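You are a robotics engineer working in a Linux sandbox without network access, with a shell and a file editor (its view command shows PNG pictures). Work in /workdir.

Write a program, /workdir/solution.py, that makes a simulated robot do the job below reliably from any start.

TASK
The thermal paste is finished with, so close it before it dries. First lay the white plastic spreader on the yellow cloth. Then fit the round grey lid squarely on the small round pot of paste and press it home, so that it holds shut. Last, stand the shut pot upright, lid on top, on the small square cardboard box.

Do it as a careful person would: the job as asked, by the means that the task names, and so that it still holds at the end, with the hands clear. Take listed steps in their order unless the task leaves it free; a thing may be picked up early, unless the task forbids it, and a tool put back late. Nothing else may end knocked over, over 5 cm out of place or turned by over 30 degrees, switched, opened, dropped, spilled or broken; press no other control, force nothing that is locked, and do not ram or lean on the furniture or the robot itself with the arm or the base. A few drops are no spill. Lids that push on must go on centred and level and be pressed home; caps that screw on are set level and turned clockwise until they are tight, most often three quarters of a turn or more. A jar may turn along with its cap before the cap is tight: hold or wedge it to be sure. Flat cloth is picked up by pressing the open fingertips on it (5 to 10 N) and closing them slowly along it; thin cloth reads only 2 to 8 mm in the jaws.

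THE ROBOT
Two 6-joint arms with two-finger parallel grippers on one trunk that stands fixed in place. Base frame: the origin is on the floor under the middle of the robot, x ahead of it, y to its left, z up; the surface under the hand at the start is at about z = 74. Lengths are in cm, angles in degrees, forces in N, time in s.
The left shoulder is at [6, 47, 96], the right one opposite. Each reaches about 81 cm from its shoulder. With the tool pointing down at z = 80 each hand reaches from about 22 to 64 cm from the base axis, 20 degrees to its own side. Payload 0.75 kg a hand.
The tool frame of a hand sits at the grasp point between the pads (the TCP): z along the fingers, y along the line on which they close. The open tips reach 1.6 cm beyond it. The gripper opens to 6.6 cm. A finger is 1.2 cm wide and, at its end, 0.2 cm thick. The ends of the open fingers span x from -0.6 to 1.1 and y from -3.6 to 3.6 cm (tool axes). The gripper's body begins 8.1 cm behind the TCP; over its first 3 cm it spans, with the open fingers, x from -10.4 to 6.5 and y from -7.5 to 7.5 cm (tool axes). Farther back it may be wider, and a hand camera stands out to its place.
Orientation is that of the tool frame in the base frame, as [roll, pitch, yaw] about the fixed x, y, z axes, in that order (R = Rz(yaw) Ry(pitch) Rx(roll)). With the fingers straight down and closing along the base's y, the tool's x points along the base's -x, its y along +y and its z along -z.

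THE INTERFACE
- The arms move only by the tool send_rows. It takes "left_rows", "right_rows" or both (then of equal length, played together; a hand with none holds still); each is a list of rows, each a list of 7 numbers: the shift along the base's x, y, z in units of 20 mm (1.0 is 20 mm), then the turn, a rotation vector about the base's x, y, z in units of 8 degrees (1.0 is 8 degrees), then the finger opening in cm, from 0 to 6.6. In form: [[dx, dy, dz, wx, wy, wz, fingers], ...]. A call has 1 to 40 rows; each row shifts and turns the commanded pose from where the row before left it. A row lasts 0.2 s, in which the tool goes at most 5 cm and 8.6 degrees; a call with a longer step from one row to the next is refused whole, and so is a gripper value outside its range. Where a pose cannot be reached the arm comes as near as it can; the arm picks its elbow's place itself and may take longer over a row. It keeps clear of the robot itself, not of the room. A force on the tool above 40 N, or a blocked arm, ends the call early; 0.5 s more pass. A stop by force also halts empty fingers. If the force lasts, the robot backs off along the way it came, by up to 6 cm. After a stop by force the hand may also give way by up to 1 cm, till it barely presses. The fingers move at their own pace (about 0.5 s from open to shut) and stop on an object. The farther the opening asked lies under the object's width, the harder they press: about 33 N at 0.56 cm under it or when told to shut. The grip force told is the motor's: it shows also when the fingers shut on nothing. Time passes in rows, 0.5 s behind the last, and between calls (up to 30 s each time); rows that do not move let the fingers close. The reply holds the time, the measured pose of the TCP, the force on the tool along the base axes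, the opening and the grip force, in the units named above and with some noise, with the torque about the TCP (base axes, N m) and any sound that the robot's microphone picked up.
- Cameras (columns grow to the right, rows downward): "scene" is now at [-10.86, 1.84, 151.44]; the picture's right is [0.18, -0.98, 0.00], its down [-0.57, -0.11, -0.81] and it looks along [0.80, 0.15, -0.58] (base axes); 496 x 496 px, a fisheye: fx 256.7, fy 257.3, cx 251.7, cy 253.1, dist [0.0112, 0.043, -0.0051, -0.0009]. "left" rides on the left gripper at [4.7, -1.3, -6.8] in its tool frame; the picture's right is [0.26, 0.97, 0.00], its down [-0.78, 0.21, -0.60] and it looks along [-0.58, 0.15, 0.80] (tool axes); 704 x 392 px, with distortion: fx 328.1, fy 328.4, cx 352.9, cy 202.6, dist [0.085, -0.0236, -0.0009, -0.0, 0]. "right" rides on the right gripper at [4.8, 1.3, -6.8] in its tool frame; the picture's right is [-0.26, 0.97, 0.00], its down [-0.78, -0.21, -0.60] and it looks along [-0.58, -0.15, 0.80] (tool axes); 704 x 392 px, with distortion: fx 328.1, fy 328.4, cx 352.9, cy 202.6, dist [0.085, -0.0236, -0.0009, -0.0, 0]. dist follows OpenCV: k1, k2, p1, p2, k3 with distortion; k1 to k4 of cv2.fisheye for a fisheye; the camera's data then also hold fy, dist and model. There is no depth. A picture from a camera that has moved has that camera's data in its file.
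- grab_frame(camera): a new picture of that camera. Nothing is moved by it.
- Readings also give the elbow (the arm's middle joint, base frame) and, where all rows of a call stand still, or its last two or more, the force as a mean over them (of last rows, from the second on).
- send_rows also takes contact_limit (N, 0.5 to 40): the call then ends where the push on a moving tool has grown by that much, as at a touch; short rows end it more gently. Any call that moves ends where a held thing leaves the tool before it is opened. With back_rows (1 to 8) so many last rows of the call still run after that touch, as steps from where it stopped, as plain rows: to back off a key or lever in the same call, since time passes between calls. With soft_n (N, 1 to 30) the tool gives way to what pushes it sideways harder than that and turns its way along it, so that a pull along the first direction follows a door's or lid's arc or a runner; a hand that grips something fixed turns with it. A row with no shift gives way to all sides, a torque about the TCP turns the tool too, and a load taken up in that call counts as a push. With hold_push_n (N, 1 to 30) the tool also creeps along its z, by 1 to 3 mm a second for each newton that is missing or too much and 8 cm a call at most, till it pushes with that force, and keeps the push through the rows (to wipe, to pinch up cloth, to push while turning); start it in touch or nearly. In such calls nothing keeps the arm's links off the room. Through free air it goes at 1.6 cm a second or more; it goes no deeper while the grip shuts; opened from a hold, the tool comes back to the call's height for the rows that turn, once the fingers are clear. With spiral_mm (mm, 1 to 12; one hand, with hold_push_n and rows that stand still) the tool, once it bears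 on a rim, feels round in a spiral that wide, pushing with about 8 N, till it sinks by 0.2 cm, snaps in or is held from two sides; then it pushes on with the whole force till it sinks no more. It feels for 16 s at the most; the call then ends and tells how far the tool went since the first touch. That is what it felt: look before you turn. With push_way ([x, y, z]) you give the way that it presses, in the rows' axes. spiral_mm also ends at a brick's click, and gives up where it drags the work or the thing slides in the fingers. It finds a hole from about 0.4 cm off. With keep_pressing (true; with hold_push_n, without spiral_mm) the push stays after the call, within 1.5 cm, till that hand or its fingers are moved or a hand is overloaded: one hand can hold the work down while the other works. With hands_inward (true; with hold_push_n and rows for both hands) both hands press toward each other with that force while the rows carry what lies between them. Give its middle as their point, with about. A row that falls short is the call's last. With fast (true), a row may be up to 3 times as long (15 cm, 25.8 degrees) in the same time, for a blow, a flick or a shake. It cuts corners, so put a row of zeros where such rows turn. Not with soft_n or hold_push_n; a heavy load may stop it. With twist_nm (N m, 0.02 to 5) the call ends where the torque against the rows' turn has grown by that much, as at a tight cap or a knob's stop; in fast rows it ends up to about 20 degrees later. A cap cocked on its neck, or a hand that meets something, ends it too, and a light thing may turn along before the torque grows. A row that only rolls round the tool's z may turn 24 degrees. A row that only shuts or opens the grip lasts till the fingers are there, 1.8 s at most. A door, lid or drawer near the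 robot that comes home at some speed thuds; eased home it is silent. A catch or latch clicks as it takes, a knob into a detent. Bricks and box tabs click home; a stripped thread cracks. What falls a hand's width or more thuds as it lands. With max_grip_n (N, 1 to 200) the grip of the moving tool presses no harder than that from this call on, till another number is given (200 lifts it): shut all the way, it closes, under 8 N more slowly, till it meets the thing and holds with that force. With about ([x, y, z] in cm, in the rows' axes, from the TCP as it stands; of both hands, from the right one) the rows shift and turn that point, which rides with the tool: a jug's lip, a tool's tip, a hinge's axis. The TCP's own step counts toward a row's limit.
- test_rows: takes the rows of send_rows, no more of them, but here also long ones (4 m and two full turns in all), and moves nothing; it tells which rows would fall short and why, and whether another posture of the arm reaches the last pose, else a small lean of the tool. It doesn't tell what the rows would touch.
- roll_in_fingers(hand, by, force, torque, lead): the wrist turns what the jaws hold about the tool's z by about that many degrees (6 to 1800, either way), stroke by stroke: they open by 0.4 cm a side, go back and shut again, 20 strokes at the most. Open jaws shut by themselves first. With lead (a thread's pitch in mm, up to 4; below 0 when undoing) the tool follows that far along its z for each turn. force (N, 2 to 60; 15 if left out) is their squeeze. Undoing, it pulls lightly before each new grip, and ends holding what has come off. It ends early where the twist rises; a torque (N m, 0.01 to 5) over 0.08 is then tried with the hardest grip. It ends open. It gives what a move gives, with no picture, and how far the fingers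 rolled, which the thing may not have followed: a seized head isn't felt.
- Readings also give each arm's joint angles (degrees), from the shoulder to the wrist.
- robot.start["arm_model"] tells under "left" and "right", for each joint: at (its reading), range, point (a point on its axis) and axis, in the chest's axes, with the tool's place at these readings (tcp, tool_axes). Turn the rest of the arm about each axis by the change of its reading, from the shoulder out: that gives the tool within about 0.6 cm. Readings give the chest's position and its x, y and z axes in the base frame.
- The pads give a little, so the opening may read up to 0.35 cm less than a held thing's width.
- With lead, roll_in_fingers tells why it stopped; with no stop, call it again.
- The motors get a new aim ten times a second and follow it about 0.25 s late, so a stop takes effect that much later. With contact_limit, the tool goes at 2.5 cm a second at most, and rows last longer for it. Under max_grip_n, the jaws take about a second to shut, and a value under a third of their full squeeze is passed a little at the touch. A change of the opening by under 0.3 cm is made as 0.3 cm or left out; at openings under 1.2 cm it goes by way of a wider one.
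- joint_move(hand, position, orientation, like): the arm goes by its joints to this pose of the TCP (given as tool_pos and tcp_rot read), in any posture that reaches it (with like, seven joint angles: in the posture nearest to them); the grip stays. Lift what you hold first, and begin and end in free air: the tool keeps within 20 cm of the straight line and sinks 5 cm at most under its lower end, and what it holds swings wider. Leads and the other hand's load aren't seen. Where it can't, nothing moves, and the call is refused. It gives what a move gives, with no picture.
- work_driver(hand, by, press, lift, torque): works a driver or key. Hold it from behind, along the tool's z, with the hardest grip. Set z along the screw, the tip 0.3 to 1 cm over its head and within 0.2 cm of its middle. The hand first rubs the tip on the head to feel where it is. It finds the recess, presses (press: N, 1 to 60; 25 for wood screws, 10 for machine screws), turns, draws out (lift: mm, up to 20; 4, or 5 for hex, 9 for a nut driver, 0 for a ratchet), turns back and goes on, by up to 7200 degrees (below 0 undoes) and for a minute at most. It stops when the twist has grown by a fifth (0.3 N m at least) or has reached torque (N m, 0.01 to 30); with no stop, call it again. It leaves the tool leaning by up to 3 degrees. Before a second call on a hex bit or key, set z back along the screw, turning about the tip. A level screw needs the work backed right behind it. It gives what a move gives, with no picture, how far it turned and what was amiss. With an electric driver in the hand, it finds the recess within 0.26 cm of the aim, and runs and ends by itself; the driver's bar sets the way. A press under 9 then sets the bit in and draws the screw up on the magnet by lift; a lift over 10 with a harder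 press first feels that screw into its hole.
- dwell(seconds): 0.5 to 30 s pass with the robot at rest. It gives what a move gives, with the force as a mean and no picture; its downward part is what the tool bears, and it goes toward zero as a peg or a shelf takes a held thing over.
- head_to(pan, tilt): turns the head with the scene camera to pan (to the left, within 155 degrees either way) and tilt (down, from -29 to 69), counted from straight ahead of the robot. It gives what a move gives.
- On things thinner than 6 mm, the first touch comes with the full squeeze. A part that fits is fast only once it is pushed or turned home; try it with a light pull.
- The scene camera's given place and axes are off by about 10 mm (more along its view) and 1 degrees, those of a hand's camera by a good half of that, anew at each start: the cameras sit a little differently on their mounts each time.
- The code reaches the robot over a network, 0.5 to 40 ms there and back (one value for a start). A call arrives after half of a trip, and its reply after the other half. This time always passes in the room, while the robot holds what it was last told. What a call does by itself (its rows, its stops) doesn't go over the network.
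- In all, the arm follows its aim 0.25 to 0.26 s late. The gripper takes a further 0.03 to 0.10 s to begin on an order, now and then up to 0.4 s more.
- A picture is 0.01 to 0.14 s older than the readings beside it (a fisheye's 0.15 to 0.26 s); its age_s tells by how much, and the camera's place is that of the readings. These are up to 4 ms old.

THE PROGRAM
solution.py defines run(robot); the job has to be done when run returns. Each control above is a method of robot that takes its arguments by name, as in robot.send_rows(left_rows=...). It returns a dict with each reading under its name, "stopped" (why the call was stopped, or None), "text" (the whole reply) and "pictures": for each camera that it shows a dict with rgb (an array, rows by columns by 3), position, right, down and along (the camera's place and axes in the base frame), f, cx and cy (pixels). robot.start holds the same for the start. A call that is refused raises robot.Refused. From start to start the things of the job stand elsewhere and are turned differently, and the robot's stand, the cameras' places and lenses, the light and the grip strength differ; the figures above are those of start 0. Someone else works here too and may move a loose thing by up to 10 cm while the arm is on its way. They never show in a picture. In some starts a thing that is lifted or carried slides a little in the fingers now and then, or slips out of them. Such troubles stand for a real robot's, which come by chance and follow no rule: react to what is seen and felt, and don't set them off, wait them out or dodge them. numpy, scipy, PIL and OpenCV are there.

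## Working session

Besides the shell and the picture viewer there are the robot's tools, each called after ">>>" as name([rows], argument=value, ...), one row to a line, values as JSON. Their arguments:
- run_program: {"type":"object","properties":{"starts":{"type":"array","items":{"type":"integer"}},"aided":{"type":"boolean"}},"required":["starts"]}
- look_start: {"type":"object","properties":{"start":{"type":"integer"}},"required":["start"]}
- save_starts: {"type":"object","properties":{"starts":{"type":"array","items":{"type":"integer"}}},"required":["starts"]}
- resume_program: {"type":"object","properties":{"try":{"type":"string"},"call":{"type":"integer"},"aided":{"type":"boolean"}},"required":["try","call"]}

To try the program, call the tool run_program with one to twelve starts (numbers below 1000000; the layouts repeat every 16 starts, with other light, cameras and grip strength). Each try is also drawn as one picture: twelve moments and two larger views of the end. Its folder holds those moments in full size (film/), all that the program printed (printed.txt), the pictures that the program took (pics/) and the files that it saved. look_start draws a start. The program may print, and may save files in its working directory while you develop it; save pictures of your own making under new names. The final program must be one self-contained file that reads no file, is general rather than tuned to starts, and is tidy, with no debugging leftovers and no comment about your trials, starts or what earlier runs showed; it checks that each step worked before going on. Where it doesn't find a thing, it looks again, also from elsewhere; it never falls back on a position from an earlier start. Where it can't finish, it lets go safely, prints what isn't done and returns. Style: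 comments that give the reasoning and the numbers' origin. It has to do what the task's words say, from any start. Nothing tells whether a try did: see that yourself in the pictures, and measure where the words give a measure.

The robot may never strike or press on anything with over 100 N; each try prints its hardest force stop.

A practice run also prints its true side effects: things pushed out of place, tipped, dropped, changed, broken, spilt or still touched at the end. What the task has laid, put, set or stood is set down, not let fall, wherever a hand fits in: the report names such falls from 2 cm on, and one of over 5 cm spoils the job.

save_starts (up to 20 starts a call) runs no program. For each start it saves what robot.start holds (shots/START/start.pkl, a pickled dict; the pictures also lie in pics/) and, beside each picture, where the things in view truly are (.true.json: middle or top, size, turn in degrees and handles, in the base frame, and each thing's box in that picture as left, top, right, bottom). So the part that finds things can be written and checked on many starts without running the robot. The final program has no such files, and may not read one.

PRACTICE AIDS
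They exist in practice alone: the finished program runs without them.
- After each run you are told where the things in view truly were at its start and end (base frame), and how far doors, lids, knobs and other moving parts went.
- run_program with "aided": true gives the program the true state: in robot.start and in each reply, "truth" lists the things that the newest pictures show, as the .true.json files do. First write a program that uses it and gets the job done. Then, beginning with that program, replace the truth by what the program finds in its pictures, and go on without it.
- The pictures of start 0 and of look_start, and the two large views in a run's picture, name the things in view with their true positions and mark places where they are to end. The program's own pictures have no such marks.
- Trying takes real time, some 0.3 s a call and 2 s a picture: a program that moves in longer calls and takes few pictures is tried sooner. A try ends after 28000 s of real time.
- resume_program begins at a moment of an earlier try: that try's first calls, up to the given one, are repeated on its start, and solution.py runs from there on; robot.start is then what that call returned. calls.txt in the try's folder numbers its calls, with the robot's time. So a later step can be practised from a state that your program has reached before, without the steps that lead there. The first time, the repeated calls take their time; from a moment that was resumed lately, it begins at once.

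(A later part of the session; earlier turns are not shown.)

```bash
cd /workdir && cat src/a_base.py src/b_vision.py
```

```text
"""Put the spreader on the cloth, shut the pot of paste and stand it on the box.

Lengths are in cm, angles in degrees, forces in N; places are in the base frame unless said otherwise.

The right arm does all the work. Its soft joints stick and jump by a millimetre or two and its readings
are some millimetres off, so every thing is measured against the fingertips in the hand camera's picture
just before it is touched, heights are found by touch, and the lid is centred by its own skirt.
"""
import copy
from contextlib import suppress
from dataclasses import dataclass

import cv2
import numpy as np
from scipy.optimize import least_squares
from scipy.spatial.transform import Rotation

UP = np.array([0.0, 0.0, 1.0])
TABLE = 74.0                                    # height of the desk, from the task
SHOULDER = np.array([6.0, -47.0, 96.0])         # the right one, from the task
TIP = 1.6                                       # the fingertips reach this far beyond the TCP
WORK_AREA = np.array([[15.0, -55.0], [84.0, 28.0]])     # the part of the desk about the right arm's reach

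# Measured sizes of the things. The radii are the mean ones of their faceted outlines.
LID_RADIUS, LID_HEIGHT = 2.09, 0.7
POT_RADIUS, POT_BORE, POT_HEIGHT = 1.91, 1.72, 2.0
SHUT_HEIGHT = 2.15                              # pot and lid, when the lid is home
BOX_SIDE, BOX_HEIGHT = 12.0, 9.0
CLOTH_SIDE = 15.5
# The round things, and how high their tops stand over the desk. "shut" is the pot with the lid on it.
ROUND = {"lid": LID_HEIGHT, "pot": POT_HEIGHT, "shut": SHUT_HEIGHT, "stood": BOX_HEIGHT + SHUT_HEIGHT}
SPREADER_SHAPE = np.array([[-4.1, -0.4], [1.9, -0.4], [1.9, -0.8], [4.1, -0.8],
                           [4.1, 0.8], [1.9, 0.8], [1.9, 0.4], [-4.1, 0.4]])


class Trouble(Exception):
    """A step did not go as planned; it is worth trying again from a fresh look."""


def turn(vector):
    return Rotation.from_rotvec(vector, degrees=True).as_matrix()


def turn_vector(rotation):
    return Rotation.from_matrix(rotation).as_rotvec(degrees=True)


def turn_onto(a, b):
    """The shortest rotation that takes direction a to direction b."""
    return Rotation.align_vectors([b], [a])[0].as_matrix()


def unit(v):
    return v / np.linalg.norm(v, axis=-1, keepdims=True)


def slant(normal):
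    return np.degrees(np.arccos(np.clip(normal[2], -1, 1)))


def heading(yaw):
    return turn([0, 0, yaw])[:, 0]


def bearing(place):
    """The yaw of the upright plane in which the right arm works when its hand is at this place."""
    return np.degrees(np.arctan2(place[1] - SHOULDER[1], place[0] - SHOULDER[0]))


def yaw_of(axes):
    """The yaw across which a tool with these axes closes."""
    return np.degrees(np.arctan2(-axes[0, 1], axes[1, 1]))


def pointing(yaw, lean=0.0):
    """Tool axes with the fingers down, leant so that they point towards yaw; they close across yaw."""
    return turn([0, 0, yaw]) @ turn([0, -lean, 0]) @ np.diag([-1.0, 1.0, -1.0])


def at_height(place, z):
    return np.array([place[0], place[1], z])


# ---------------------------------------------------------------------------------------------- seeing

class View:
    """A picture with its camera, and a mask of the pixels that nothing known hides."""

    def __init__(self, picture):
        # The level at which a camera saturates changes with its exposure; here it is brought to 255.
        self.rgb = picture["rgb"].astype(np.float32)
        self.rgb = np.minimum(self.rgb * float(255 / max(np.percentile(self.rgb, 99.7), 180)), 255)
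        # The square root evens out the strength of edges in shade and in light.
        self.tone = cv2.GaussianBlur(np.sqrt(self.rgb / 255), (0, 0), 0.8)
        self.place = np.array(picture["position"], float)
        axes = np.array([picture["right"], picture["down"], picture["along"]]).T
        self.axes = Rotation.from_matrix(axes).as_matrix()
        self.focal = np.array([picture["f"], picture.get("fy", picture["f"])])
        self.middle = np.array([picture["cx"], picture["cy"]])
        self.dist = np.array(picture["dist"], float)
        self.fisheye = picture["model"] == "fisheye"
        self.free = np.pad(np.ones(np.subtract(self.rgb.shape[:2], 6), np.uint8), 3)

    def carried(self, shift, rotation):
        """The same picture with its camera turned about the origin and then shifted."""
        view = copy.copy(self)
        view.place, view.axes = shift + rotation @ self.place, rotation @ self.axes
        return view

    def project(self, points):
        local = (points - self.place) @ self.axes
        xy = local[..., :2] / np.maximum(local[..., 2:], 0.05)
        r2, k = (xy ** 2).sum(-1, keepdims=True), self.dist
        if self.fisheye:
            r = np.sqrt(r2) + 1e-9
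            a = np.arctan(r)
            xy = xy * a * (1 + k[0] * a ** 2 + k[1] * a ** 4 + k[2] * a ** 6 + k[3] * a ** 8) / r
        else:
            r2 = np.minimum(r2, 2.0)            # beyond the picture's corners the polynomial folds back
            p = k[[3, 2]]
            xy = xy * (1 + k[0] * r2 + k[1] * r2 ** 2 + k[4] * r2 ** 3 + 2 * (xy @ p)[..., None]) + p * r2
        return np.clip(xy * self.focal + self.middle, -5000, 5000)

    def hide(self, points):
        """Mask a convex body, with a margin of 4 px for its blurred edge."""
        hull = cv2.convexHull(self.project(points).round().astype(np.int32))
        self.free = self.free.copy()
        cv2.fillConvexPoly(self.free, hull, 0)
        cv2.polylines(self.free, [hull], True, 0, 8)

    def shows(self, pixels):
        return sample(self.free, pixels, cv2.INTER_NEAREST) > 0

    def plan(self, z, scale):
        """The pixels of a grid over the work area at height z, scale points to the cm."""
        (x0, y0), (x1, y1) = WORK_AREA
        x, y = np.mgrid[x0:x1:1 / scale, y0:y1:1 / scale]
        return self.project(np.stack([x, y, np.full_like(x, z)], -1))

    def colours(self, points):
        pixels = self.project(points)
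        return sample(self.rgb, pixels)[self.shows(pixels)]


def sample(image, pixels, how=cv2.INTER_LINEAR):
    grid = pixels.astype(np.float32).reshape(len(pixels), -1, 2)
    return cv2.remap(image, grid, None, how).reshape(pixels.shape[:-1] + image.shape[2:])


@dataclass
class Sight:
    """Where a thing was seen: the middle of its top, that face's normal, and how sure the fit is."""
    top: np.ndarray
    normal: np.ndarray
    yaw: float = 0.0
    support: float = 0.0                        # the share of the outline in view that lies on edges
    shown: int = 0                              # how many of the outline's points are in view


# An outline is an array of rows [point, tangent, side]. It runs anticlockwise as the camera sees it;
# side is 1 where the inside is the brighter, -1 where the outside is, and 0 where either may be.

def polyline(corners, spacing, side):
    rows = []
    for a, b in zip(corners, corners[1:]):
        count = max(1, round(np.linalg.norm(b - a) / spacing))
        along = (np.arange(count)[:, None] + 0.5) / count
        rows.append(np.c_[a + (b - a) * along, np.tile(unit(b - a), (count, 1)), np.full(count, side)])
    return np.vstack(rows)


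def polygon(shape, top, yaw, spacing):
    corners = np.c_[shape, np.zeros(len(shape))]
    rows = polyline(np.vstack([corners, corners[:1]]), spacing, 1)
    rotation = turn([0, 0, yaw])
    return np.c_[top + rows[:, :3] @ rotation.T, rows[:, 3:6] @ rotation.T, rows[:, 6]]


def circle(middle, normal, radius, side=0, count=72):
    a = unit(np.array([normal[2], 0, -normal[0]]))
    b = np.cross(normal, a)
    angle = np.linspace(0, 2 * np.pi, count, endpoint=False)[:, None]
    return np.c_[middle + radius * (np.cos(angle) * a + np.sin(angle) * b),
                 np.cos(angle) * b - np.sin(angle) * a, np.full(count, side)]


def square(side):
    return np.array([[-1, -1], [1, -1], [1, 1], [-1, 1]]) * side / 2


def trace(view, outline):
    """An outline's pixels, and the picture's direction out of it at each."""
    pixels = view.project(outline[:, :3])
    tangent = unit(view.project(outline[:, :3] + 0.01 * outline[:, 3:6]) - pixels + 1e-9)
    return pixels, np.c_[-tangent[:, 1], tangent[:, 0]]


def edge_strength(fall, side):
    return np.where(side == 0, np.linalg.norm(fall, axis=-1) / np.sqrt(3), side * fall.mean(-1))


def find_edges(view, outline, reach):
    """For each outline point, the best edge within reach pixels across the outline."""
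    pixels, outward = trace(view, outline)
    steps = np.arange(-reach - 1, reach + 1.01, 0.25)
    probes = pixels[:, None] + steps[:, None] * outward[:, None]
    tones = sample(view.tone, probes, cv2.INTER_CUBIC)
    fall = tones[:, :-6] - tones[:, 6:]         # over 1.5 px, from inside to outside
    steps, probes, strength = steps[3:-3], probes[:, 3:-3], edge_strength(fall, outline[:, 6:])
    peak = (strength >= np.roll(strength, 1, 1)) & (strength >= np.roll(strength, -1, 1)) & view.shows(probes)
    peak[:, [0, -1]] = False
    # A strong edge counts for little more than a fair one, so that the nearer of two wins.
    merit = peak * np.tanh(strength / 0.04) * np.exp(-0.5 * (steps / reach) ** 2)
    rows, best = np.arange(len(outline)), merit.argmax(1)
    found = peak[rows, best] & (strength[rows, best] > 0.008)       # above the cameras' grain
    return probes[rows, best], outward, found, view.shows(pixels)


def fit_outline(sketch, guess, spread, reaches):
    """Move a model onto the picture's edges, searching ever closer.

    sketch(x) gives pairs (view, outline) for the parameters x, which are expected within spread of guess.
    Returns x and, for all outline points, which of them lie on an edge and which are in view.
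    """
    x = guess = np.array(guess, float)
    for reach in reaches:
        edges = [find_edges(view, outline, reach) for view, outline in sketch(x)]
        where, outward, found, shown = (np.concatenate(part) for part in zip(*edges))
        noise = max(0.35, reach / 6)

        def misses(x):
            pixels = np.vstack([view.project(outline[:, :3]) for view, outline in sketch(x)])
            return ((pixels - where) * outward).sum(1)

        def cost(x):
            miss = misses(x)[found & shown] / noise
            # Cauchy's loss, so that points on shadows and print pull but little.
            return np.r_[np.sign(miss) * np.sqrt(np.log1p(miss ** 2)), (x - guess) / spread]

        x = least_squares(cost, x, x_scale=spread, method="lm", xtol=1e-4, ftol=1e-4, max_nfev=80).x
    return x, found & shown & (abs(misses(x)) < 0.9), shown


def share(on_edge, shown):
    return on_edge.sum() / max(shown.sum(), 8)


def match_shape(view, outline, z, scale, yaws, count):
    """The likeliest places and yaws of a flat outline at height z, by the run of the edges in plan."""
    pixels = view.plan(z, scale)
    tone = cv2.GaussianBlur(sample(view.tone, pixels), (0, 0), 1.2)
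    gx, gy = cv2.Sobel(tone, -1, 0, 1) / 8, cv2.Sobel(tone, -1, 1, 0) / 8
    # With doubled angles an edge counts the same whichever of its sides is the brighter.
    doubled = ((gx + 1j * gy) ** 2).mean(2)
    doubled *= cv2.erode(view.shows(pixels).astype(np.uint8), np.ones((5, 5))) / (abs(doubled) + 0.01 ** 2)
    field = [np.ascontiguousarray(part, np.float32) for part in (doubled.real, doubled.imag)]
    half = int(np.linalg.norm(outline[:, :2], axis=1).max() * scale) + 2
    scores = []
    for yaw in yaws:
        spin = np.exp(1j * np.radians(yaw))
        spot = (outline[:, 0] + 1j * outline[:, 1]) * spin * scale + half * (1 + 1j)
        kernel = np.zeros((2 * half + 1,) * 2, complex)
        np.add.at(kernel, (spot.real.round().astype(int), spot.imag.round().astype(int)),
                  -((outline[:, 3] + 1j * outline[:, 4]) * spin) ** 2 / len(outline))
        scores.append(sum(cv2.filter2D(f, -1, k.astype(np.float32), borderType=cv2.BORDER_CONSTANT)
                          for f, k in zip(field, (kernel.real, kernel.imag))))
    score, which = np.max(scores, 0), np.argmax(scores, 0)
    sights = []
    for _ in range(count):
        i, j = np.unravel_index(score.argmax(), score.shape)
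        sights.append(Sight(at_height(WORK_AREA[0] + np.array([i, j]) / scale, z), UP, yaws[which[i, j]], score[i, j]))
        cv2.circle(score, (int(j), int(i)), half // 2, -1.0, -1)
    return [sight for sight in sights if sight.support > 0.12]


def facing(view, ring):
    """Which points of a ring lie on the side of its cylinder that the camera sees."""
    middle = ring[:, :3].mean(0)
    return (unit(ring[:, :3] - middle) * unit(view.place - ring[:, :3])).sum(1) > 0.08


def round_rings(view, kind, guess):
    """A function that draws the rings that show, about as at guess, of the lid or of the open pot."""
    radius, height = (POT_RADIUS, POT_HEIGHT) if kind == "pot" else (LID_RADIUS, LID_HEIGHT)
    near = facing(view, circle(guess.top - height * guess.normal, guess.normal, radius))

    def draw(top, normal):
        # The white pot is brighter than all about it; the glossy grey lid and the desk change with the light.
        side = int(kind == "pot")
        rings = [circle(top, normal, radius, side), circle(top - height * normal, normal, radius, side)[near]]
        return np.vstack(rings + [circle(top, normal, POT_BORE, -1)] * side)
    return draw


def fit_round(view, kind, guess, spread):
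    """Fit a round thing; spread holds the doubt about x, y, z and the tilt. A circle of known size gives all."""
    draw = round_rings(view, kind, guess)

    def normal(x):
        return turn([x[3], x[4], 0]) @ guess.normal

    x, on_edge, shown = fit_outline(lambda x: [(view, draw(x[:3], normal(x)))], [*guess.top, 0, 0],
                                    np.array([*spread, spread[3]]), (2.5, 2, 1.5, 1.5))
    return Sight(x[:3], normal(x), 0.0, share(on_edge, shown), shown.sum())


def seek_round(view, kind, guess, spread=(1.0, 1.0, 0.7, 4.0), normals=()):
    """Like fit_round, from a rougher guess. The rings lie so close together that a fit could catch on the wrong
    one, so first all shifts within 0.8 cm are tried in the picture, all these normals, and all sizes unless z is known."""
    height_known = spread[2] < 0.3
    middle = view.project(guess.top)
    per_cm = (view.project(guess.top + 0.1 * view.axes.T[:2]) - middle) / 0.1
    span = np.arange(0, 0.8 * per_cm[0, 0], 1.5)
    shifts = np.stack(np.meshgrid(*[np.r_[-span[:0:-1], span]] * 2), -1).reshape(-1, 1, 2)
    sizes = (1.0,) if height_known else np.arange(0.91, 1.1, 0.03)
    trials = []
    for normal in [guess.normal, *normals]:
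        outline = round_rings(view, kind, Sight(guess.top, normal))(guess.top, normal)[::2]
        pixels, outward = trace(view, outline)
        scores = []
        for size in sizes:
            spots = middle + size * (pixels - middle) + shifts
            fall = sample(view.tone, spots - 1.2 * outward) - sample(view.tone, spots + 1.2 * outward)
            scores.append((np.tanh(edge_strength(fall, outline[:, 6]) / 0.03) * view.shows(spots)).sum(1))
        size, shift = np.unravel_index(np.argmax(scores), np.shape(scores))
        ray = guess.top + view.axes[:, :2] @ np.linalg.solve(per_cm.T, shifts[shift, 0]) - view.place
        length = (guess.top[2] - view.place[2]) / ray[2] if height_known else 1 / sizes[size]
        trials.append(Sight(view.place + length * ray, normal, 0.0, np.max(scores)))
    best = sorted(trials, key=lambda trial: -trial.support)[:5]
    sight = max((fit_round(view, kind, trial, spread) for trial in best), key=lambda fit: fit.support)
    # Which part of the wall shows depends on the fit, so a second round settles it.
    return sight if height_known else fit_round(view, kind, sight, spread)


def fit_flat(view, shape, guess, spacing, reaches, spread=(1.0, 1.0, 0.4, 8.0)):
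    """Fit a level outline; spread holds the doubt about x, y, z and the yaw."""
    x, on_edge, shown = fit_outline(lambda x: [(view, polygon(shape, x[:3], x[3], spacing))],
                                    [*guess.top, guess.yaw], np.array(spread), reaches)
    # Edges that all run one way leave open where the thing lies along them.
    lengthwise = abs(polygon(shape, np.zeros(3), 0, spacing)[on_edge, 3]) > 0.5
    pinned = min(lengthwise.sum(), (~lengthwise).sum()) >= 4
    return Sight(x[:3], UP, x[3], share(on_edge, shown) * pinned, shown.sum())
```

```bash
cd /workdir && cat src/c_find.py
```

```text
def likely_places(view, kind):
    """Places where the picture may show this thing, the likeliest first."""
    if kind == "cloth":
        return yellow_square(view)
    if kind == "box":
        sights = match_shape(view, polygon(square(BOX_SIDE), np.zeros(3), 0, 0.5), TABLE + BOX_HEIGHT, 2.5, range(0, 90, 6), 12)
        return [sight for sight in sights if is_box_top(view, sight)]
    if kind == "spreader":
        sights = match_shape(view, polygon(SPREADER_SHAPE, np.zeros(3), 0, 0.25), TABLE + 0.3, 6, range(0, 360, 8), 8)
        return [sight for sight in sights if is_white_stick(view, sight)]
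    rim = circle(np.zeros(3), UP, POT_RADIUS if kind == "pot" else LID_RADIUS)
    sights = match_shape(view, rim, TABLE + ROUND[kind], 6, [0], 20)
    if not view.fisheye:
        return [sight for sight in sights if kind == "pot" or is_plain_grey(view, sight)]
    # From afar the two round things differ only in that the open pot is the brighter.
    pair = [sight for sight in sights[:2] if sight.support > 0.55]
    pair.sort(key=lambda sight: view.colours(circle(sight.top, UP, 1.2)[:, :3]).sum(), reverse=kind == "pot")
    return pair + sights[len(pair):]


def is_yellow(rgb):
    """Red and green alike and far above blue; cardboard has clearly less green than red."""
    red, green, blue = np.moveaxis(rgb, -1, 0)
    # A camera that exposes for the dark desk saturates the cloth's red and green, and its blue then catches up.
    glaring = (np.minimum(red, green) > 215) & (blue <= np.minimum(red, green))
    return glaring | (blue < 0.68 * green) & (green > 0.78 * red) & (green < 1.12 * red) & (green > 45)


def yellow_square(view):
    """Where a square of the cloth's size covers the most yellow and the least else; hidden parts don't count."""
    scale = 2
    pixels = view.plan(TABLE, scale)
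    shown = view.shows(pixels)
    votes = (np.where(is_yellow(sample(view.rgb, pixels)), 1, -2) * shown).astype(np.float32)
    grid = np.stack(np.mgrid[-24:25, -24:25], -1) / scale
    yaws = range(0, 90, 6)
    kernels = [(abs(grid @ turn([0, 0, yaw])[:2, :2]).max(-1) < CLOTH_SIDE / 2).astype(np.float32) for yaw in yaws]
    scores = np.array([cv2.filter2D(votes, -1, k / k.sum(), borderType=cv2.BORDER_CONSTANT) for k in kernels])
    if scores.max() < 0.15:
        return []
    # Of a cloth that is seen in part, many places fit equally well; their middle is the safest.
    best = np.argwhere(scores > scores.max() - 0.01)
    middle = WORK_AREA[0] + best[:, 1:].mean(0) / scale
    return [Sight(at_height(middle, TABLE), UP, yaws[best[0, 0]], scores.max())]


def patch(sight, xs, ys):
    x, y = np.meshgrid(xs, ys)
    return sight.top + np.c_[x.ravel(), y.ravel(), 0 * x.ravel()] @ turn([0, 0, sight.yaw]).T


def is_box_top(view, sight):
    """The top is tan with a teal band; the mat is green all over, and the cloth and the disks have no teal."""
    red, green, blue = view.colours(patch(sight, *[np.linspace(-5.3, 5.3, 16)] * 2)).T
    if len(red) < 80:
        return False
    teal = (green > 1.12 * red) & (green > 60)
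    # In full light the tan's red and green both saturate, and at last its blue does too.
    tan = (red > 1.08 * blue) & (red > 0.97 * green) & (red > 90) | (red > 240)
    return 0.06 < teal.mean() < 0.65 and tan.mean() > 0.25


def is_white_stick(view, sight):
    along = np.linspace(-3.3, 1.5, 12)
    middle, left, right = (view.colours(patch(sight, along, [y])) for y in (0, 1.1, -1.1))
    if min(len(middle), len(left), len(right)) < 4:
        return False
    # Blue tells white from the yellow cloth as well as from the dark desk.
    middle, left, right = (np.median(strip[:, 2]) for strip in (middle, left, right))
    return middle > 1.2 * max(left, right)


def cloth_share(view, points):
    colours = view.colours(points)
    return is_yellow(colours).sum() / max(len(colours), 1)


def cloth_beside(view, spreader, along):
    """The share of cloth in what lies on both sides of the spreader, so many cm from its middle towards the blade."""
    return cloth_share(view, patch(spreader, np.atleast_1d(along), [-1.6, -1.2, 1.2, 1.6]))


def sharpen(view, kind, guess):
    """Measure the thing that is about at guess in a hand camera's picture; None if it is not that thing."""
    if kind == "cloth":
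        return guess
    if kind == "box":
        sight = max((fit_flat(view, square(BOX_SIDE), guess, 0.5, (reach, 12, 6, 3)) for reach in (12, 32)), key=lambda fit: fit.support)
        return sight if sight.support > 0.45 and sight.shown > 33 and is_box_top(view, sight) else None
    if kind == "spreader":
        # Only the blade tells one end from the other, so it is also tried turned about the handle's middle.
        # The blade is a third of the outline, so the turned one has to fit clearly better.
        turned = Sight(guess.top - 2.2 * heading(guess.yaw), UP, guess.yaw + 180)
        fits = [(fit_flat(view, SPREADER_SHAPE, start, 0.2, (reach, 12, 6, 3)), handicap)
                for start, handicap in ((guess, 0), (turned, 0.15)) for reach in (12, 28)]
        sight, _ = max(fits, key=lambda entry: entry[0].support - entry[1])
        return sight if sight.support > 0.45 and sight.shown > 44 and is_white_stick(view, sight) else None
    return open_pot(view, guess) if kind == "pot" else closed_top(view, kind, guess)


def open_pot(view, guess):
    pot = seek_round(view, "pot", guess)
    return pot if pot.support > 0.7 and pot.shown > 80 and abs(pot.top[2] - TABLE - POT_HEIGHT) < 1.2 else None


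def closed_top(view, kind, guess):
    lid = seek_round(view, "lid", guess)
    if lid.support > 0.5 and (lid.support < 0.85 or slant(lid.normal) > 4):
        # It may lean on the pot, which tilts it by up to 40 degrees.
        normals = [turn(tilt * heading(yaw)) @ UP for tilt in (10, 20, 30, 40) for yaw in range(0, 360, 600 // tilt)]
        other = seek_round(view, "lid", lid, (1.0, 1.0, 0.7, 8.0), [UP, *normals])
        # Where shade hides the edge between top and wall, many tilts fit about as well; level is then the likeliest.
        lid = max(lid, other, key=lambda fit: fit.support - 0.05 * (slant(fit.normal) > 4))
    # A lid on the pot is 1.5 cm higher than one by itself, and heights are seen to about 0.6 cm.
    at_its_height = abs(lid.top[2] - TABLE - ROUND[kind]) < 0.9
    if not (lid.support > 0.7 and lid.shown > 55 and at_its_height and is_plain_grey(view, lid)):
        return None
    # The open pot with its grey paste fits a lid's outline too, but it alone has a second edge inside its rim.
    ray = lid.top - view.place
    behind = view.place + ray * (TABLE + POT_HEIGHT - view.place[2]) / ray[2]
    return None if open_pot(view, Sight(behind, UP)) else lid


def is_plain_grey(view, sight):
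    """The lid's top has no print and little colour; only soft shadows cross it."""
    pixels = view.project(circle(sight.top, sight.normal, 1.3, count=120)[:, :3])
    tones = sample(view.tone, pixels)[view.shows(pixels)]
    if len(tones) < 30:
        return False
    mean = tones.mean(0)
    return abs(np.diff(tones, axis=0)).mean() < 0.012 and np.ptp(mean) < 0.2 * mean.max()


def recognise(view, kind, near):
    """The thing in a hand camera's picture, as far from near as someone may have moved it and a guess may be off."""
    guesses = [guess for guess in likely_places(view, kind) if np.linalg.norm((guess.top - near)[:2]) < 15][:4]
    if kind in ROUND:
        guesses.append(Sight(at_height(near, TABLE + ROUND[kind]), UP))
    for guess in guesses:
        sight = sharpen(view, kind, guess)
        if sight:
            return sight
    return None


# The finger's shape in tool axes, fitted to its silhouette: a tip 1.0 wide and 0.15 thick, from which
# the edges spread by these amounts for each cm up the finger.
FINGER_X = ((0.5, 0.165), (-0.5, -0.35))        # the side towards the camera, and the one away from it
FINGER_Y = ((0.0, 0.095), (0.15, 0.52))         # the inner face and the outer one


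def finger_corners(opening, hand, back):
    """The corners near-inner, near-outer, far-inner, far-outer of one finger, back cm up from its tip."""
    return np.array([[x + dx * back, hand * (opening / 2 + y + dy * back), TIP - back]
                     for x, dx in FINGER_X for y, dy in FINGER_Y])


def finger_outline(opening):
    rows = []
    for hand in (-1, 1):
        tip, up = finger_corners(opening, hand, 0), finger_corners(opening, hand, 1.5)
        rows.append(polyline(np.array([up[1], tip[1], tip[0], tip[2], up[2]])[::hand], 0.12, -1))
    return np.vstack(rows)


def held_lid(view, guess):
    """The lid in the fingers. It may have slid along them, or pivoted about the line on which they close."""
    spread = (0.3, 0.3, 0.3, 5.0)
    sight = fit_round(view, "lid", guess, spread)
    if sight.support < 0.8:
        normals = [view.tool @ turn([0, pitch, 0]) @ -UP for pitch in range(-30, 61, 6)]
        # Beyond the fingertips it would have dropped out.
        slides = np.arange(0, max(TIP - (guess.top - view.tcp) @ view.tool[:, 2], 0.1), 0.7)
        other = max((seek_round(view, "lid", Sight(guess.top + slide * view.tool[:, 2], guess.normal), spread, normals)
                     for slide in slides), key=lambda fit: fit.support)
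        if other.support > sight.support + 0.1:
            return other
    return sight


def foot_shows(view, lid):
    """Whether the near edge of the pot's foot shows where it must if the pot hangs from this lid."""
    foot = circle(lid.top - SHUT_HEIGHT * lid.normal, lid.normal, POT_RADIUS)
    pixels, outward = trace(view, foot[facing(view, foot)])
    shown = view.shows(pixels - 3 * outward)
    fall = sample(view.tone, pixels - 3 * outward) - sample(view.tone, pixels + 3 * outward)
    dbg('  foot', share((edge_strength(fall, 0) > 0.03) & shown, shown), shown.sum())  #DBG
    return share((edge_strength(fall, 0) > 0.03) & shown, shown) > 0.5


class HandCamera:
    """The right hand's camera, with what has been learnt about its mount and the tool's true tilt."""

    def __init__(self, robot, arm):
        self.robot, self.arm = robot, arm
        view = View(robot.start["pictures"]["right"]).carried(-arm.axes.T @ arm.place, arm.axes.T)
        self.told_place, self.told_axes = view.place, view.axes
        self.mount = np.zeros(6)                # shift and turn from the told mount to the true one
        self.tilt = np.eye(3)                   # from the tool's axes as read to its true ones

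    def grab(self):
        """A new picture in tool axes, by the told mount, and the tool's pose as read with it."""
        view = View(self.robot.grab_frame(camera="right")["pictures"]["right"])
        axes = view.axes @ self.told_axes.T
        place = view.place - axes @ self.told_place
        view.place, view.axes = self.told_place, self.told_axes
        return view, place, axes

    @staticmethod
    def remounted(view, mount):
        rotation = turn(mount[3:])
        return view.carried(view.place + mount[:3] - rotation @ view.place, rotation)

    def calibrate(self, shots):
        """Fit the mount to the fingertips in pairs (picture, opening); False if they did not stand out."""
        def sketch(mount):
            return [(self.remounted(view, mount), finger_outline(opening)) for view, opening in shots]

        # The task gives about 0.6 cm (more along the view) and 0.6 degrees for the mount's error.
        mount, on_edge, shown = fit_outline(sketch, np.zeros(6), np.array([1, 1, 1, 0.6, 0.6, 0.6]), (50, 25, 12, 6, 3, 2))
        dbg('calib', mount, share(on_edge, shown))  #DBG
        if share(on_edge, shown) < 0.7:
            return False
        self.mount = mount
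        return True

    def look(self):
        """A new picture in the base frame with the fingers masked; tcp and tool give the tool's pose in it."""
        view, place, axes = self.grab()
        view = self.remounted(view, self.mount)
        for hand in (-1, 1):
            view.hide(np.vstack([finger_corners(self.arm.opening, hand, back) for back in (0, 3, 5, 6.5)]))
        view = view.carried(place, self.tilt @ axes)
        view.tcp, view.tool = place, self.tilt @ axes
        keep(view, self)  #DBG
        return view

    def level_by(self, view, sight):
        """A round top that lies flat shows how the tool truly tilts. Returns the sight put right by that."""
        if sight.support < 0.7 or slant(sight.normal) > 7:
            return sight
        correction = turn_onto(sight.normal, UP)
        self.tilt = correction @ self.tilt
        return Sight(view.tcp + correction @ (sight.top - view.tcp), UP, sight.yaw, sight.support, sight.shown)
```

```bash
cd /workdir && cat src/d_arm.py
```

```text
# ---------------------------------------------------------------------------------------------- moving

JOINTS = [0, 1, 3, 4, 5, 6]                     # of the seven in the readings; the third is fixed
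WAIST, LIFT, WRIST = 0, 1, 4                    # among the six: turn about the upright, shoulder, wrist pitch
# Measured on these arms: how far a joint's command leads before its friction lets go (degrees), and its
# stiffness (N m per degree). The leads differ with posture and are corrected after each move.
FRICTION_LEAD = np.array([0.12, 1.1, 0.45, 0.2, 0.3, 0.2])
STIFFNESS = np.array([1.0, 4.6, 4.0, 0.2, 0.65, 0.2])


class Chain:
    """An arm's kinematics, from the model that the robot gives."""

    def __init__(self, start, side):
        model, chest = start["arm_model"][side], np.array(start["chest position"])
        self.rest, self.limits = np.array(model["at"])[JOINTS], np.array(model["range"])[JOINTS]
        self.points, self.axes = np.array(model["point"])[JOINTS] + chest, unit(np.array(model["axis"])[JOINTS])
        self.tcp = np.array(model["tcp"]) + chest
        self.tool = Rotation.from_matrix(np.array(model["tool_axes"]).T).as_matrix()

    def forward(self, joints):
        """The TCP, the tool's axes, and the Jacobian (cm and radians per radian)."""
        rotation, shift, axes, points = np.eye(3), np.zeros(3), [], []
        for axis, point, own in zip(self.axes, self.points, turn(self.axes * (joints - self.rest)[:, None])):
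            axes.append(rotation @ axis)
            points.append(rotation @ point + shift)
            shift, rotation = shift + rotation @ (point - own @ point), rotation @ own
        tcp = rotation @ self.tcp + shift
        return tcp, rotation @ self.tool, np.vstack([np.cross(axes, tcp - points).T, np.transpose(axes)])

    def pose(self, joints):
        return self.forward(joints)[:2]

    def inverse(self, place, axes, joints):
        """The joints for a pose, near the given ones. The damping keeps a straight wrist or arm from flailing."""
        joints = np.array(joints, float)
        weight = np.array([1, 1, 1, 20, 20, 20])            # a radian counts as the 20 cm from wrist to TCP
        for _ in range(40):
            tcp, tool, jacobian = self.forward(joints)
            jacobian = jacobian * weight[:, None]
            miss = np.r_[place - tcp, np.radians(turn_vector(axes @ tool.T))] * weight
            step = np.degrees(np.linalg.solve(jacobian.T @ jacobian + 0.5 * np.eye(6), jacobian.T @ miss))
            joints += step * 20 / max(20, abs(step).max())
            if abs(step).max() < 2e-3:
                break
        return joints

    def reaches(self, place, axes):
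        """Whether the pose is in reach with the elbow still bent and the wrist clear of its singular straight."""
        spin = (yaw_of(axes) - bearing(place) + 180) % 360 - 180
        joints = self.inverse(place, axes, [bearing(place), 20, 100, 0, 45, -spin])
        inside = (joints > self.limits[:, 0] + 10).all() and (joints < self.limits[:, 1] - 10).all()
        return inside and joints[2] > 22 and abs(joints[WRIST]) > 7 and np.linalg.norm(self.pose(joints)[0] - place) < 0.1


class Arm:
    """One arm. The rows are worked out in joint space, so that each joint's friction can be allowed for."""

    def __init__(self, robot, side):
        self.robot, self.side, self.chain = robot, side, Chain(robot.start, side)
        self.heard = []
        self.take(robot.start)
        self.command, self.fingers = (self.place, self.axes), 6.6
        self.lead = {1: FRICTION_LEAD.copy(), -1: -FRICTION_LEAD}

    def take(self, reply):
        side = self.side
        self.place, self.opening = np.array(reply[side + "_tool_pos"]), reply[side + "_grip_width"]
        self.axes = Rotation.from_euler("xyz", reply[side + "_tcp_rot"], degrees=True).as_matrix()
        self.force = np.array(reply.get(side + "_mean force", reply[side + "_wrist_force"]))
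        # The pose is read more finely than the joint angles are.
        self.joints = self.chain.inverse(self.place, self.axes, np.array(reply[side + "_joint angles"])[JOINTS])
        self.heard += [line for line in reply["text"].splitlines() if line.startswith("heard")]
        see(self, reply)  #DBG

    def present_lead(self):
        return self.chain.inverse(*self.command, self.joints) - self.joints

    def slack(self):
        """The lead at which no joint is about to move."""
        return (self.lead[1] + self.lead[-1]) / 2

    def row(self, start, end, parts=1):
        shift, rotation = end[0] - start[0], turn_vector(end[1] @ start[1].T)
        return [float(v) for v in (*(shift / 2 / parts), *(rotation / 8 / parts), self.fingers)]

    def send(self, poses, rests=1):
        """Command these poses in turn, then rest. A call that the robot stops raises Trouble."""
        rows = []
        for pose in poses:
            whole = self.row(self.command, pose)
            # A row may go 5 cm and 8.6 degrees.
            parts = int(np.ceil(max(np.linalg.norm(whole[:3]) / 2.45, np.linalg.norm(whole[3:6]) / 1.05, 1)))
            rows += [self.row(self.command, pose, parts)] * parts
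            self.command = pose
        rows += [[0.0] * 6 + [self.fingers]] * rests
        for first in range(0, len(rows), 40):
            reply = self.robot.send_rows(**{self.side + "_rows": rows[first:first + 40]})
            self.take(reply)
            if reply["stopped"]:
                self.command = (self.place, self.axes)
                raise Trouble(reply["stopped"])

    def body_allows(self, place, axes):
        reply = self.robot.test_rows(**{self.side + "_rows": [self.row(self.command, (place, axes))]})
        return "fall short" not in reply["text"]

    def move(self, place, axes, stride=3.0, rests=2, feeling=False):
        """Go in a straight line, stride cm a row; each joint's command leads by what its friction takes."""
        shift, rotation = place - self.place, turn_vector(axes @ self.axes.T)
        count = int(np.ceil(max(np.linalg.norm(shift) / stride, np.linalg.norm(rotation) / 7, 1)))
        joints = turned_at = self.joints
        lead, way, poses = self.present_lead(), np.zeros(6), []
        for part in np.arange(1, count + 1) / count:
            joints = self.chain.inverse(self.place + part * shift, turn(part * rotation) @ self.axes, joints)
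            moving = abs(joints - turned_at) > [0.03, 0.03, 0.03, 0.1, 0.08, 0.3]       # above the readings' noise
            way, turned_at = np.where(moving, np.sign(joints - turned_at), way), np.where(moving, joints, turned_at)
            lead = np.where(way > 0, self.lead[1], np.where(way < 0, self.lead[-1], lead))
            poses.append(self.chain.pose(joints + lead))
        self.send(poses, rests)
        # A hand that has stayed above its aim may be resting on something, and then tells nothing of the friction.
        if not (feeling and self.place[2] > place[2] + 0.05):
            for joint, left in enumerate(self.present_lead()):
                if way[joint]:
                    # Part of a change is the arm's sag, which counts both ways. No friction changes by over a degree.
                    change = np.clip(left - self.lead[way[joint]][joint], -1, 1)
                    self.lead[way[joint]][joint] += change
                    self.lead[-way[joint]][joint] += 0.3 * change

    def inch(self, place, slop=(0.03, 0.08, 0.06)):
        """A step of millimetres by waist, shoulder and wrist alone, with the other joints slack.

        The shoulder only ever lowers the hand, since turning it back shakes the wrist loose. slop is the miss
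        (sideways, in height, in reach) for which the joint that would mend it is left alone.
        """
        used = [WAIST, LIFT, WRIST]
        jacobian = np.radians(self.chain.forward(self.joints)[2][:3, used])
        miss = place - self.place
        wanted = np.linalg.solve(jacobian, miss)
        if wanted[1] * -jacobian[2, 1] < slop[1]:
            wanted[[0, 2]], wanted[1] = np.linalg.solve(jacobian[:2, [0, 2]], miss[:2]), 0
        wanted[[0, 2]] *= (abs(wanted) * np.linalg.norm(jacobian, axis=0) > slop)[[0, 2]]
        step = np.zeros(6)
        step[used] = wanted
        half = (self.lead[1] - self.lead[-1]) / 2
        resting = np.clip(self.present_lead(), self.slack() - 0.4 * half, self.slack() + 0.4 * half)
        resting[LIFT] = min(self.present_lead()[LIFT], self.slack()[LIFT] + 0.7 * half[LIFT])
        goal = self.joints + step
        self.send([self.chain.pose(goal + np.where(step > 0, self.lead[1], np.where(step < 0, self.lead[-1], resting)))])
        for joint in used:
            if step[joint]:
                way = np.sign(step[joint])
                self.lead[way][joint] += np.clip(0.7 * (goal - self.joints)[joint], -0.3, 0.3)
                self.lead[-way][joint] = way * min(way * self.lead[-way][joint], way * self.lead[way][joint] - 0.05)
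        dbg('   inch', miss, '->', place - self.place)  #DBG

    def inch_down(self, place, in_line=lambda miss: True):
        """Sink to place by 3 mm at a time, until the height is met to 0.7 mm and the miss passes as in line."""
        for _ in range(8):
            self.inch(np.maximum(place, [-np.inf, -np.inf, self.place[2] - 0.3]))
            if self.place[2] < place[2] + 0.07 and in_line(place - self.place):
                break

    def feel_down(self, place, axes, beyond):
        """Sink towards place and up to beyond cm past it. True, and at rest, once something bears the hand.

        The force reading is mostly friction, but the height is read to 0.1 mm. After a first move, which takes up
        the friction, the command only sinks: any correction would turn a joint back, and that makes the hand jump.
        The arm gives with 7 to 30 N for each cm. Where it is soft, friction alone may hold it for a few steps, but
        the force then reads under 7 N; so the lower the reading, the more steps have to pass without progress.
        """
        self.move(at_height(place, min(self.place[2] - 0.3, place[2] + 0.7)), axes, stride=0.5, rests=1, feeling=True)
        heights = [np.inf] * 3 + [self.place[2]]
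        while self.place[2] > place[2] - beyond:
            self.send([(self.command[0] - 0.19 * UP, self.command[1])])
            heights.append(self.place[2])
            dbg('   feel', self.place - place, 'z', self.place[2], self.force[2])  #DBG
            if any(heights[-1 - steps] - heights[-1] < 0.05 * min(steps, 3) and self.force[2] > force
                   for steps, force in ((1, 17), (2, 7), (4, -np.inf))):
                self.relax()
                return True
        return False

    def relax(self):
        self.send([self.chain.pose(self.joints + self.slack())])

    def press(self, most, done):
        """Press straight down in steps of 3 N until done() or the reading reaches most.

        A command that simply lay lower would also push sideways, because the joints differ in stiffness; so each
        joint is wound up by just the torque that the force needs.
        """
        joints = self.joints + self.slack()
        for step in range(20):
            if done() or self.force[2] > most:
                break
            jacobian = self.chain.forward(self.joints)[2][:3] / 100
            joints = joints + jacobian.T @ (-(9 if step == 0 else 3) * UP) / STIFFNESS
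            self.send([self.chain.pose(joints)], rests=2)
            dbg('   press', self.place, self.force, self.heard)  #DBG
        self.relax()

    def grip(self, opening):
        self.fingers = opening
        self.send([], rests=6)                  # 0.5 s of travel, and up to 0.5 s before the fingers begin
```

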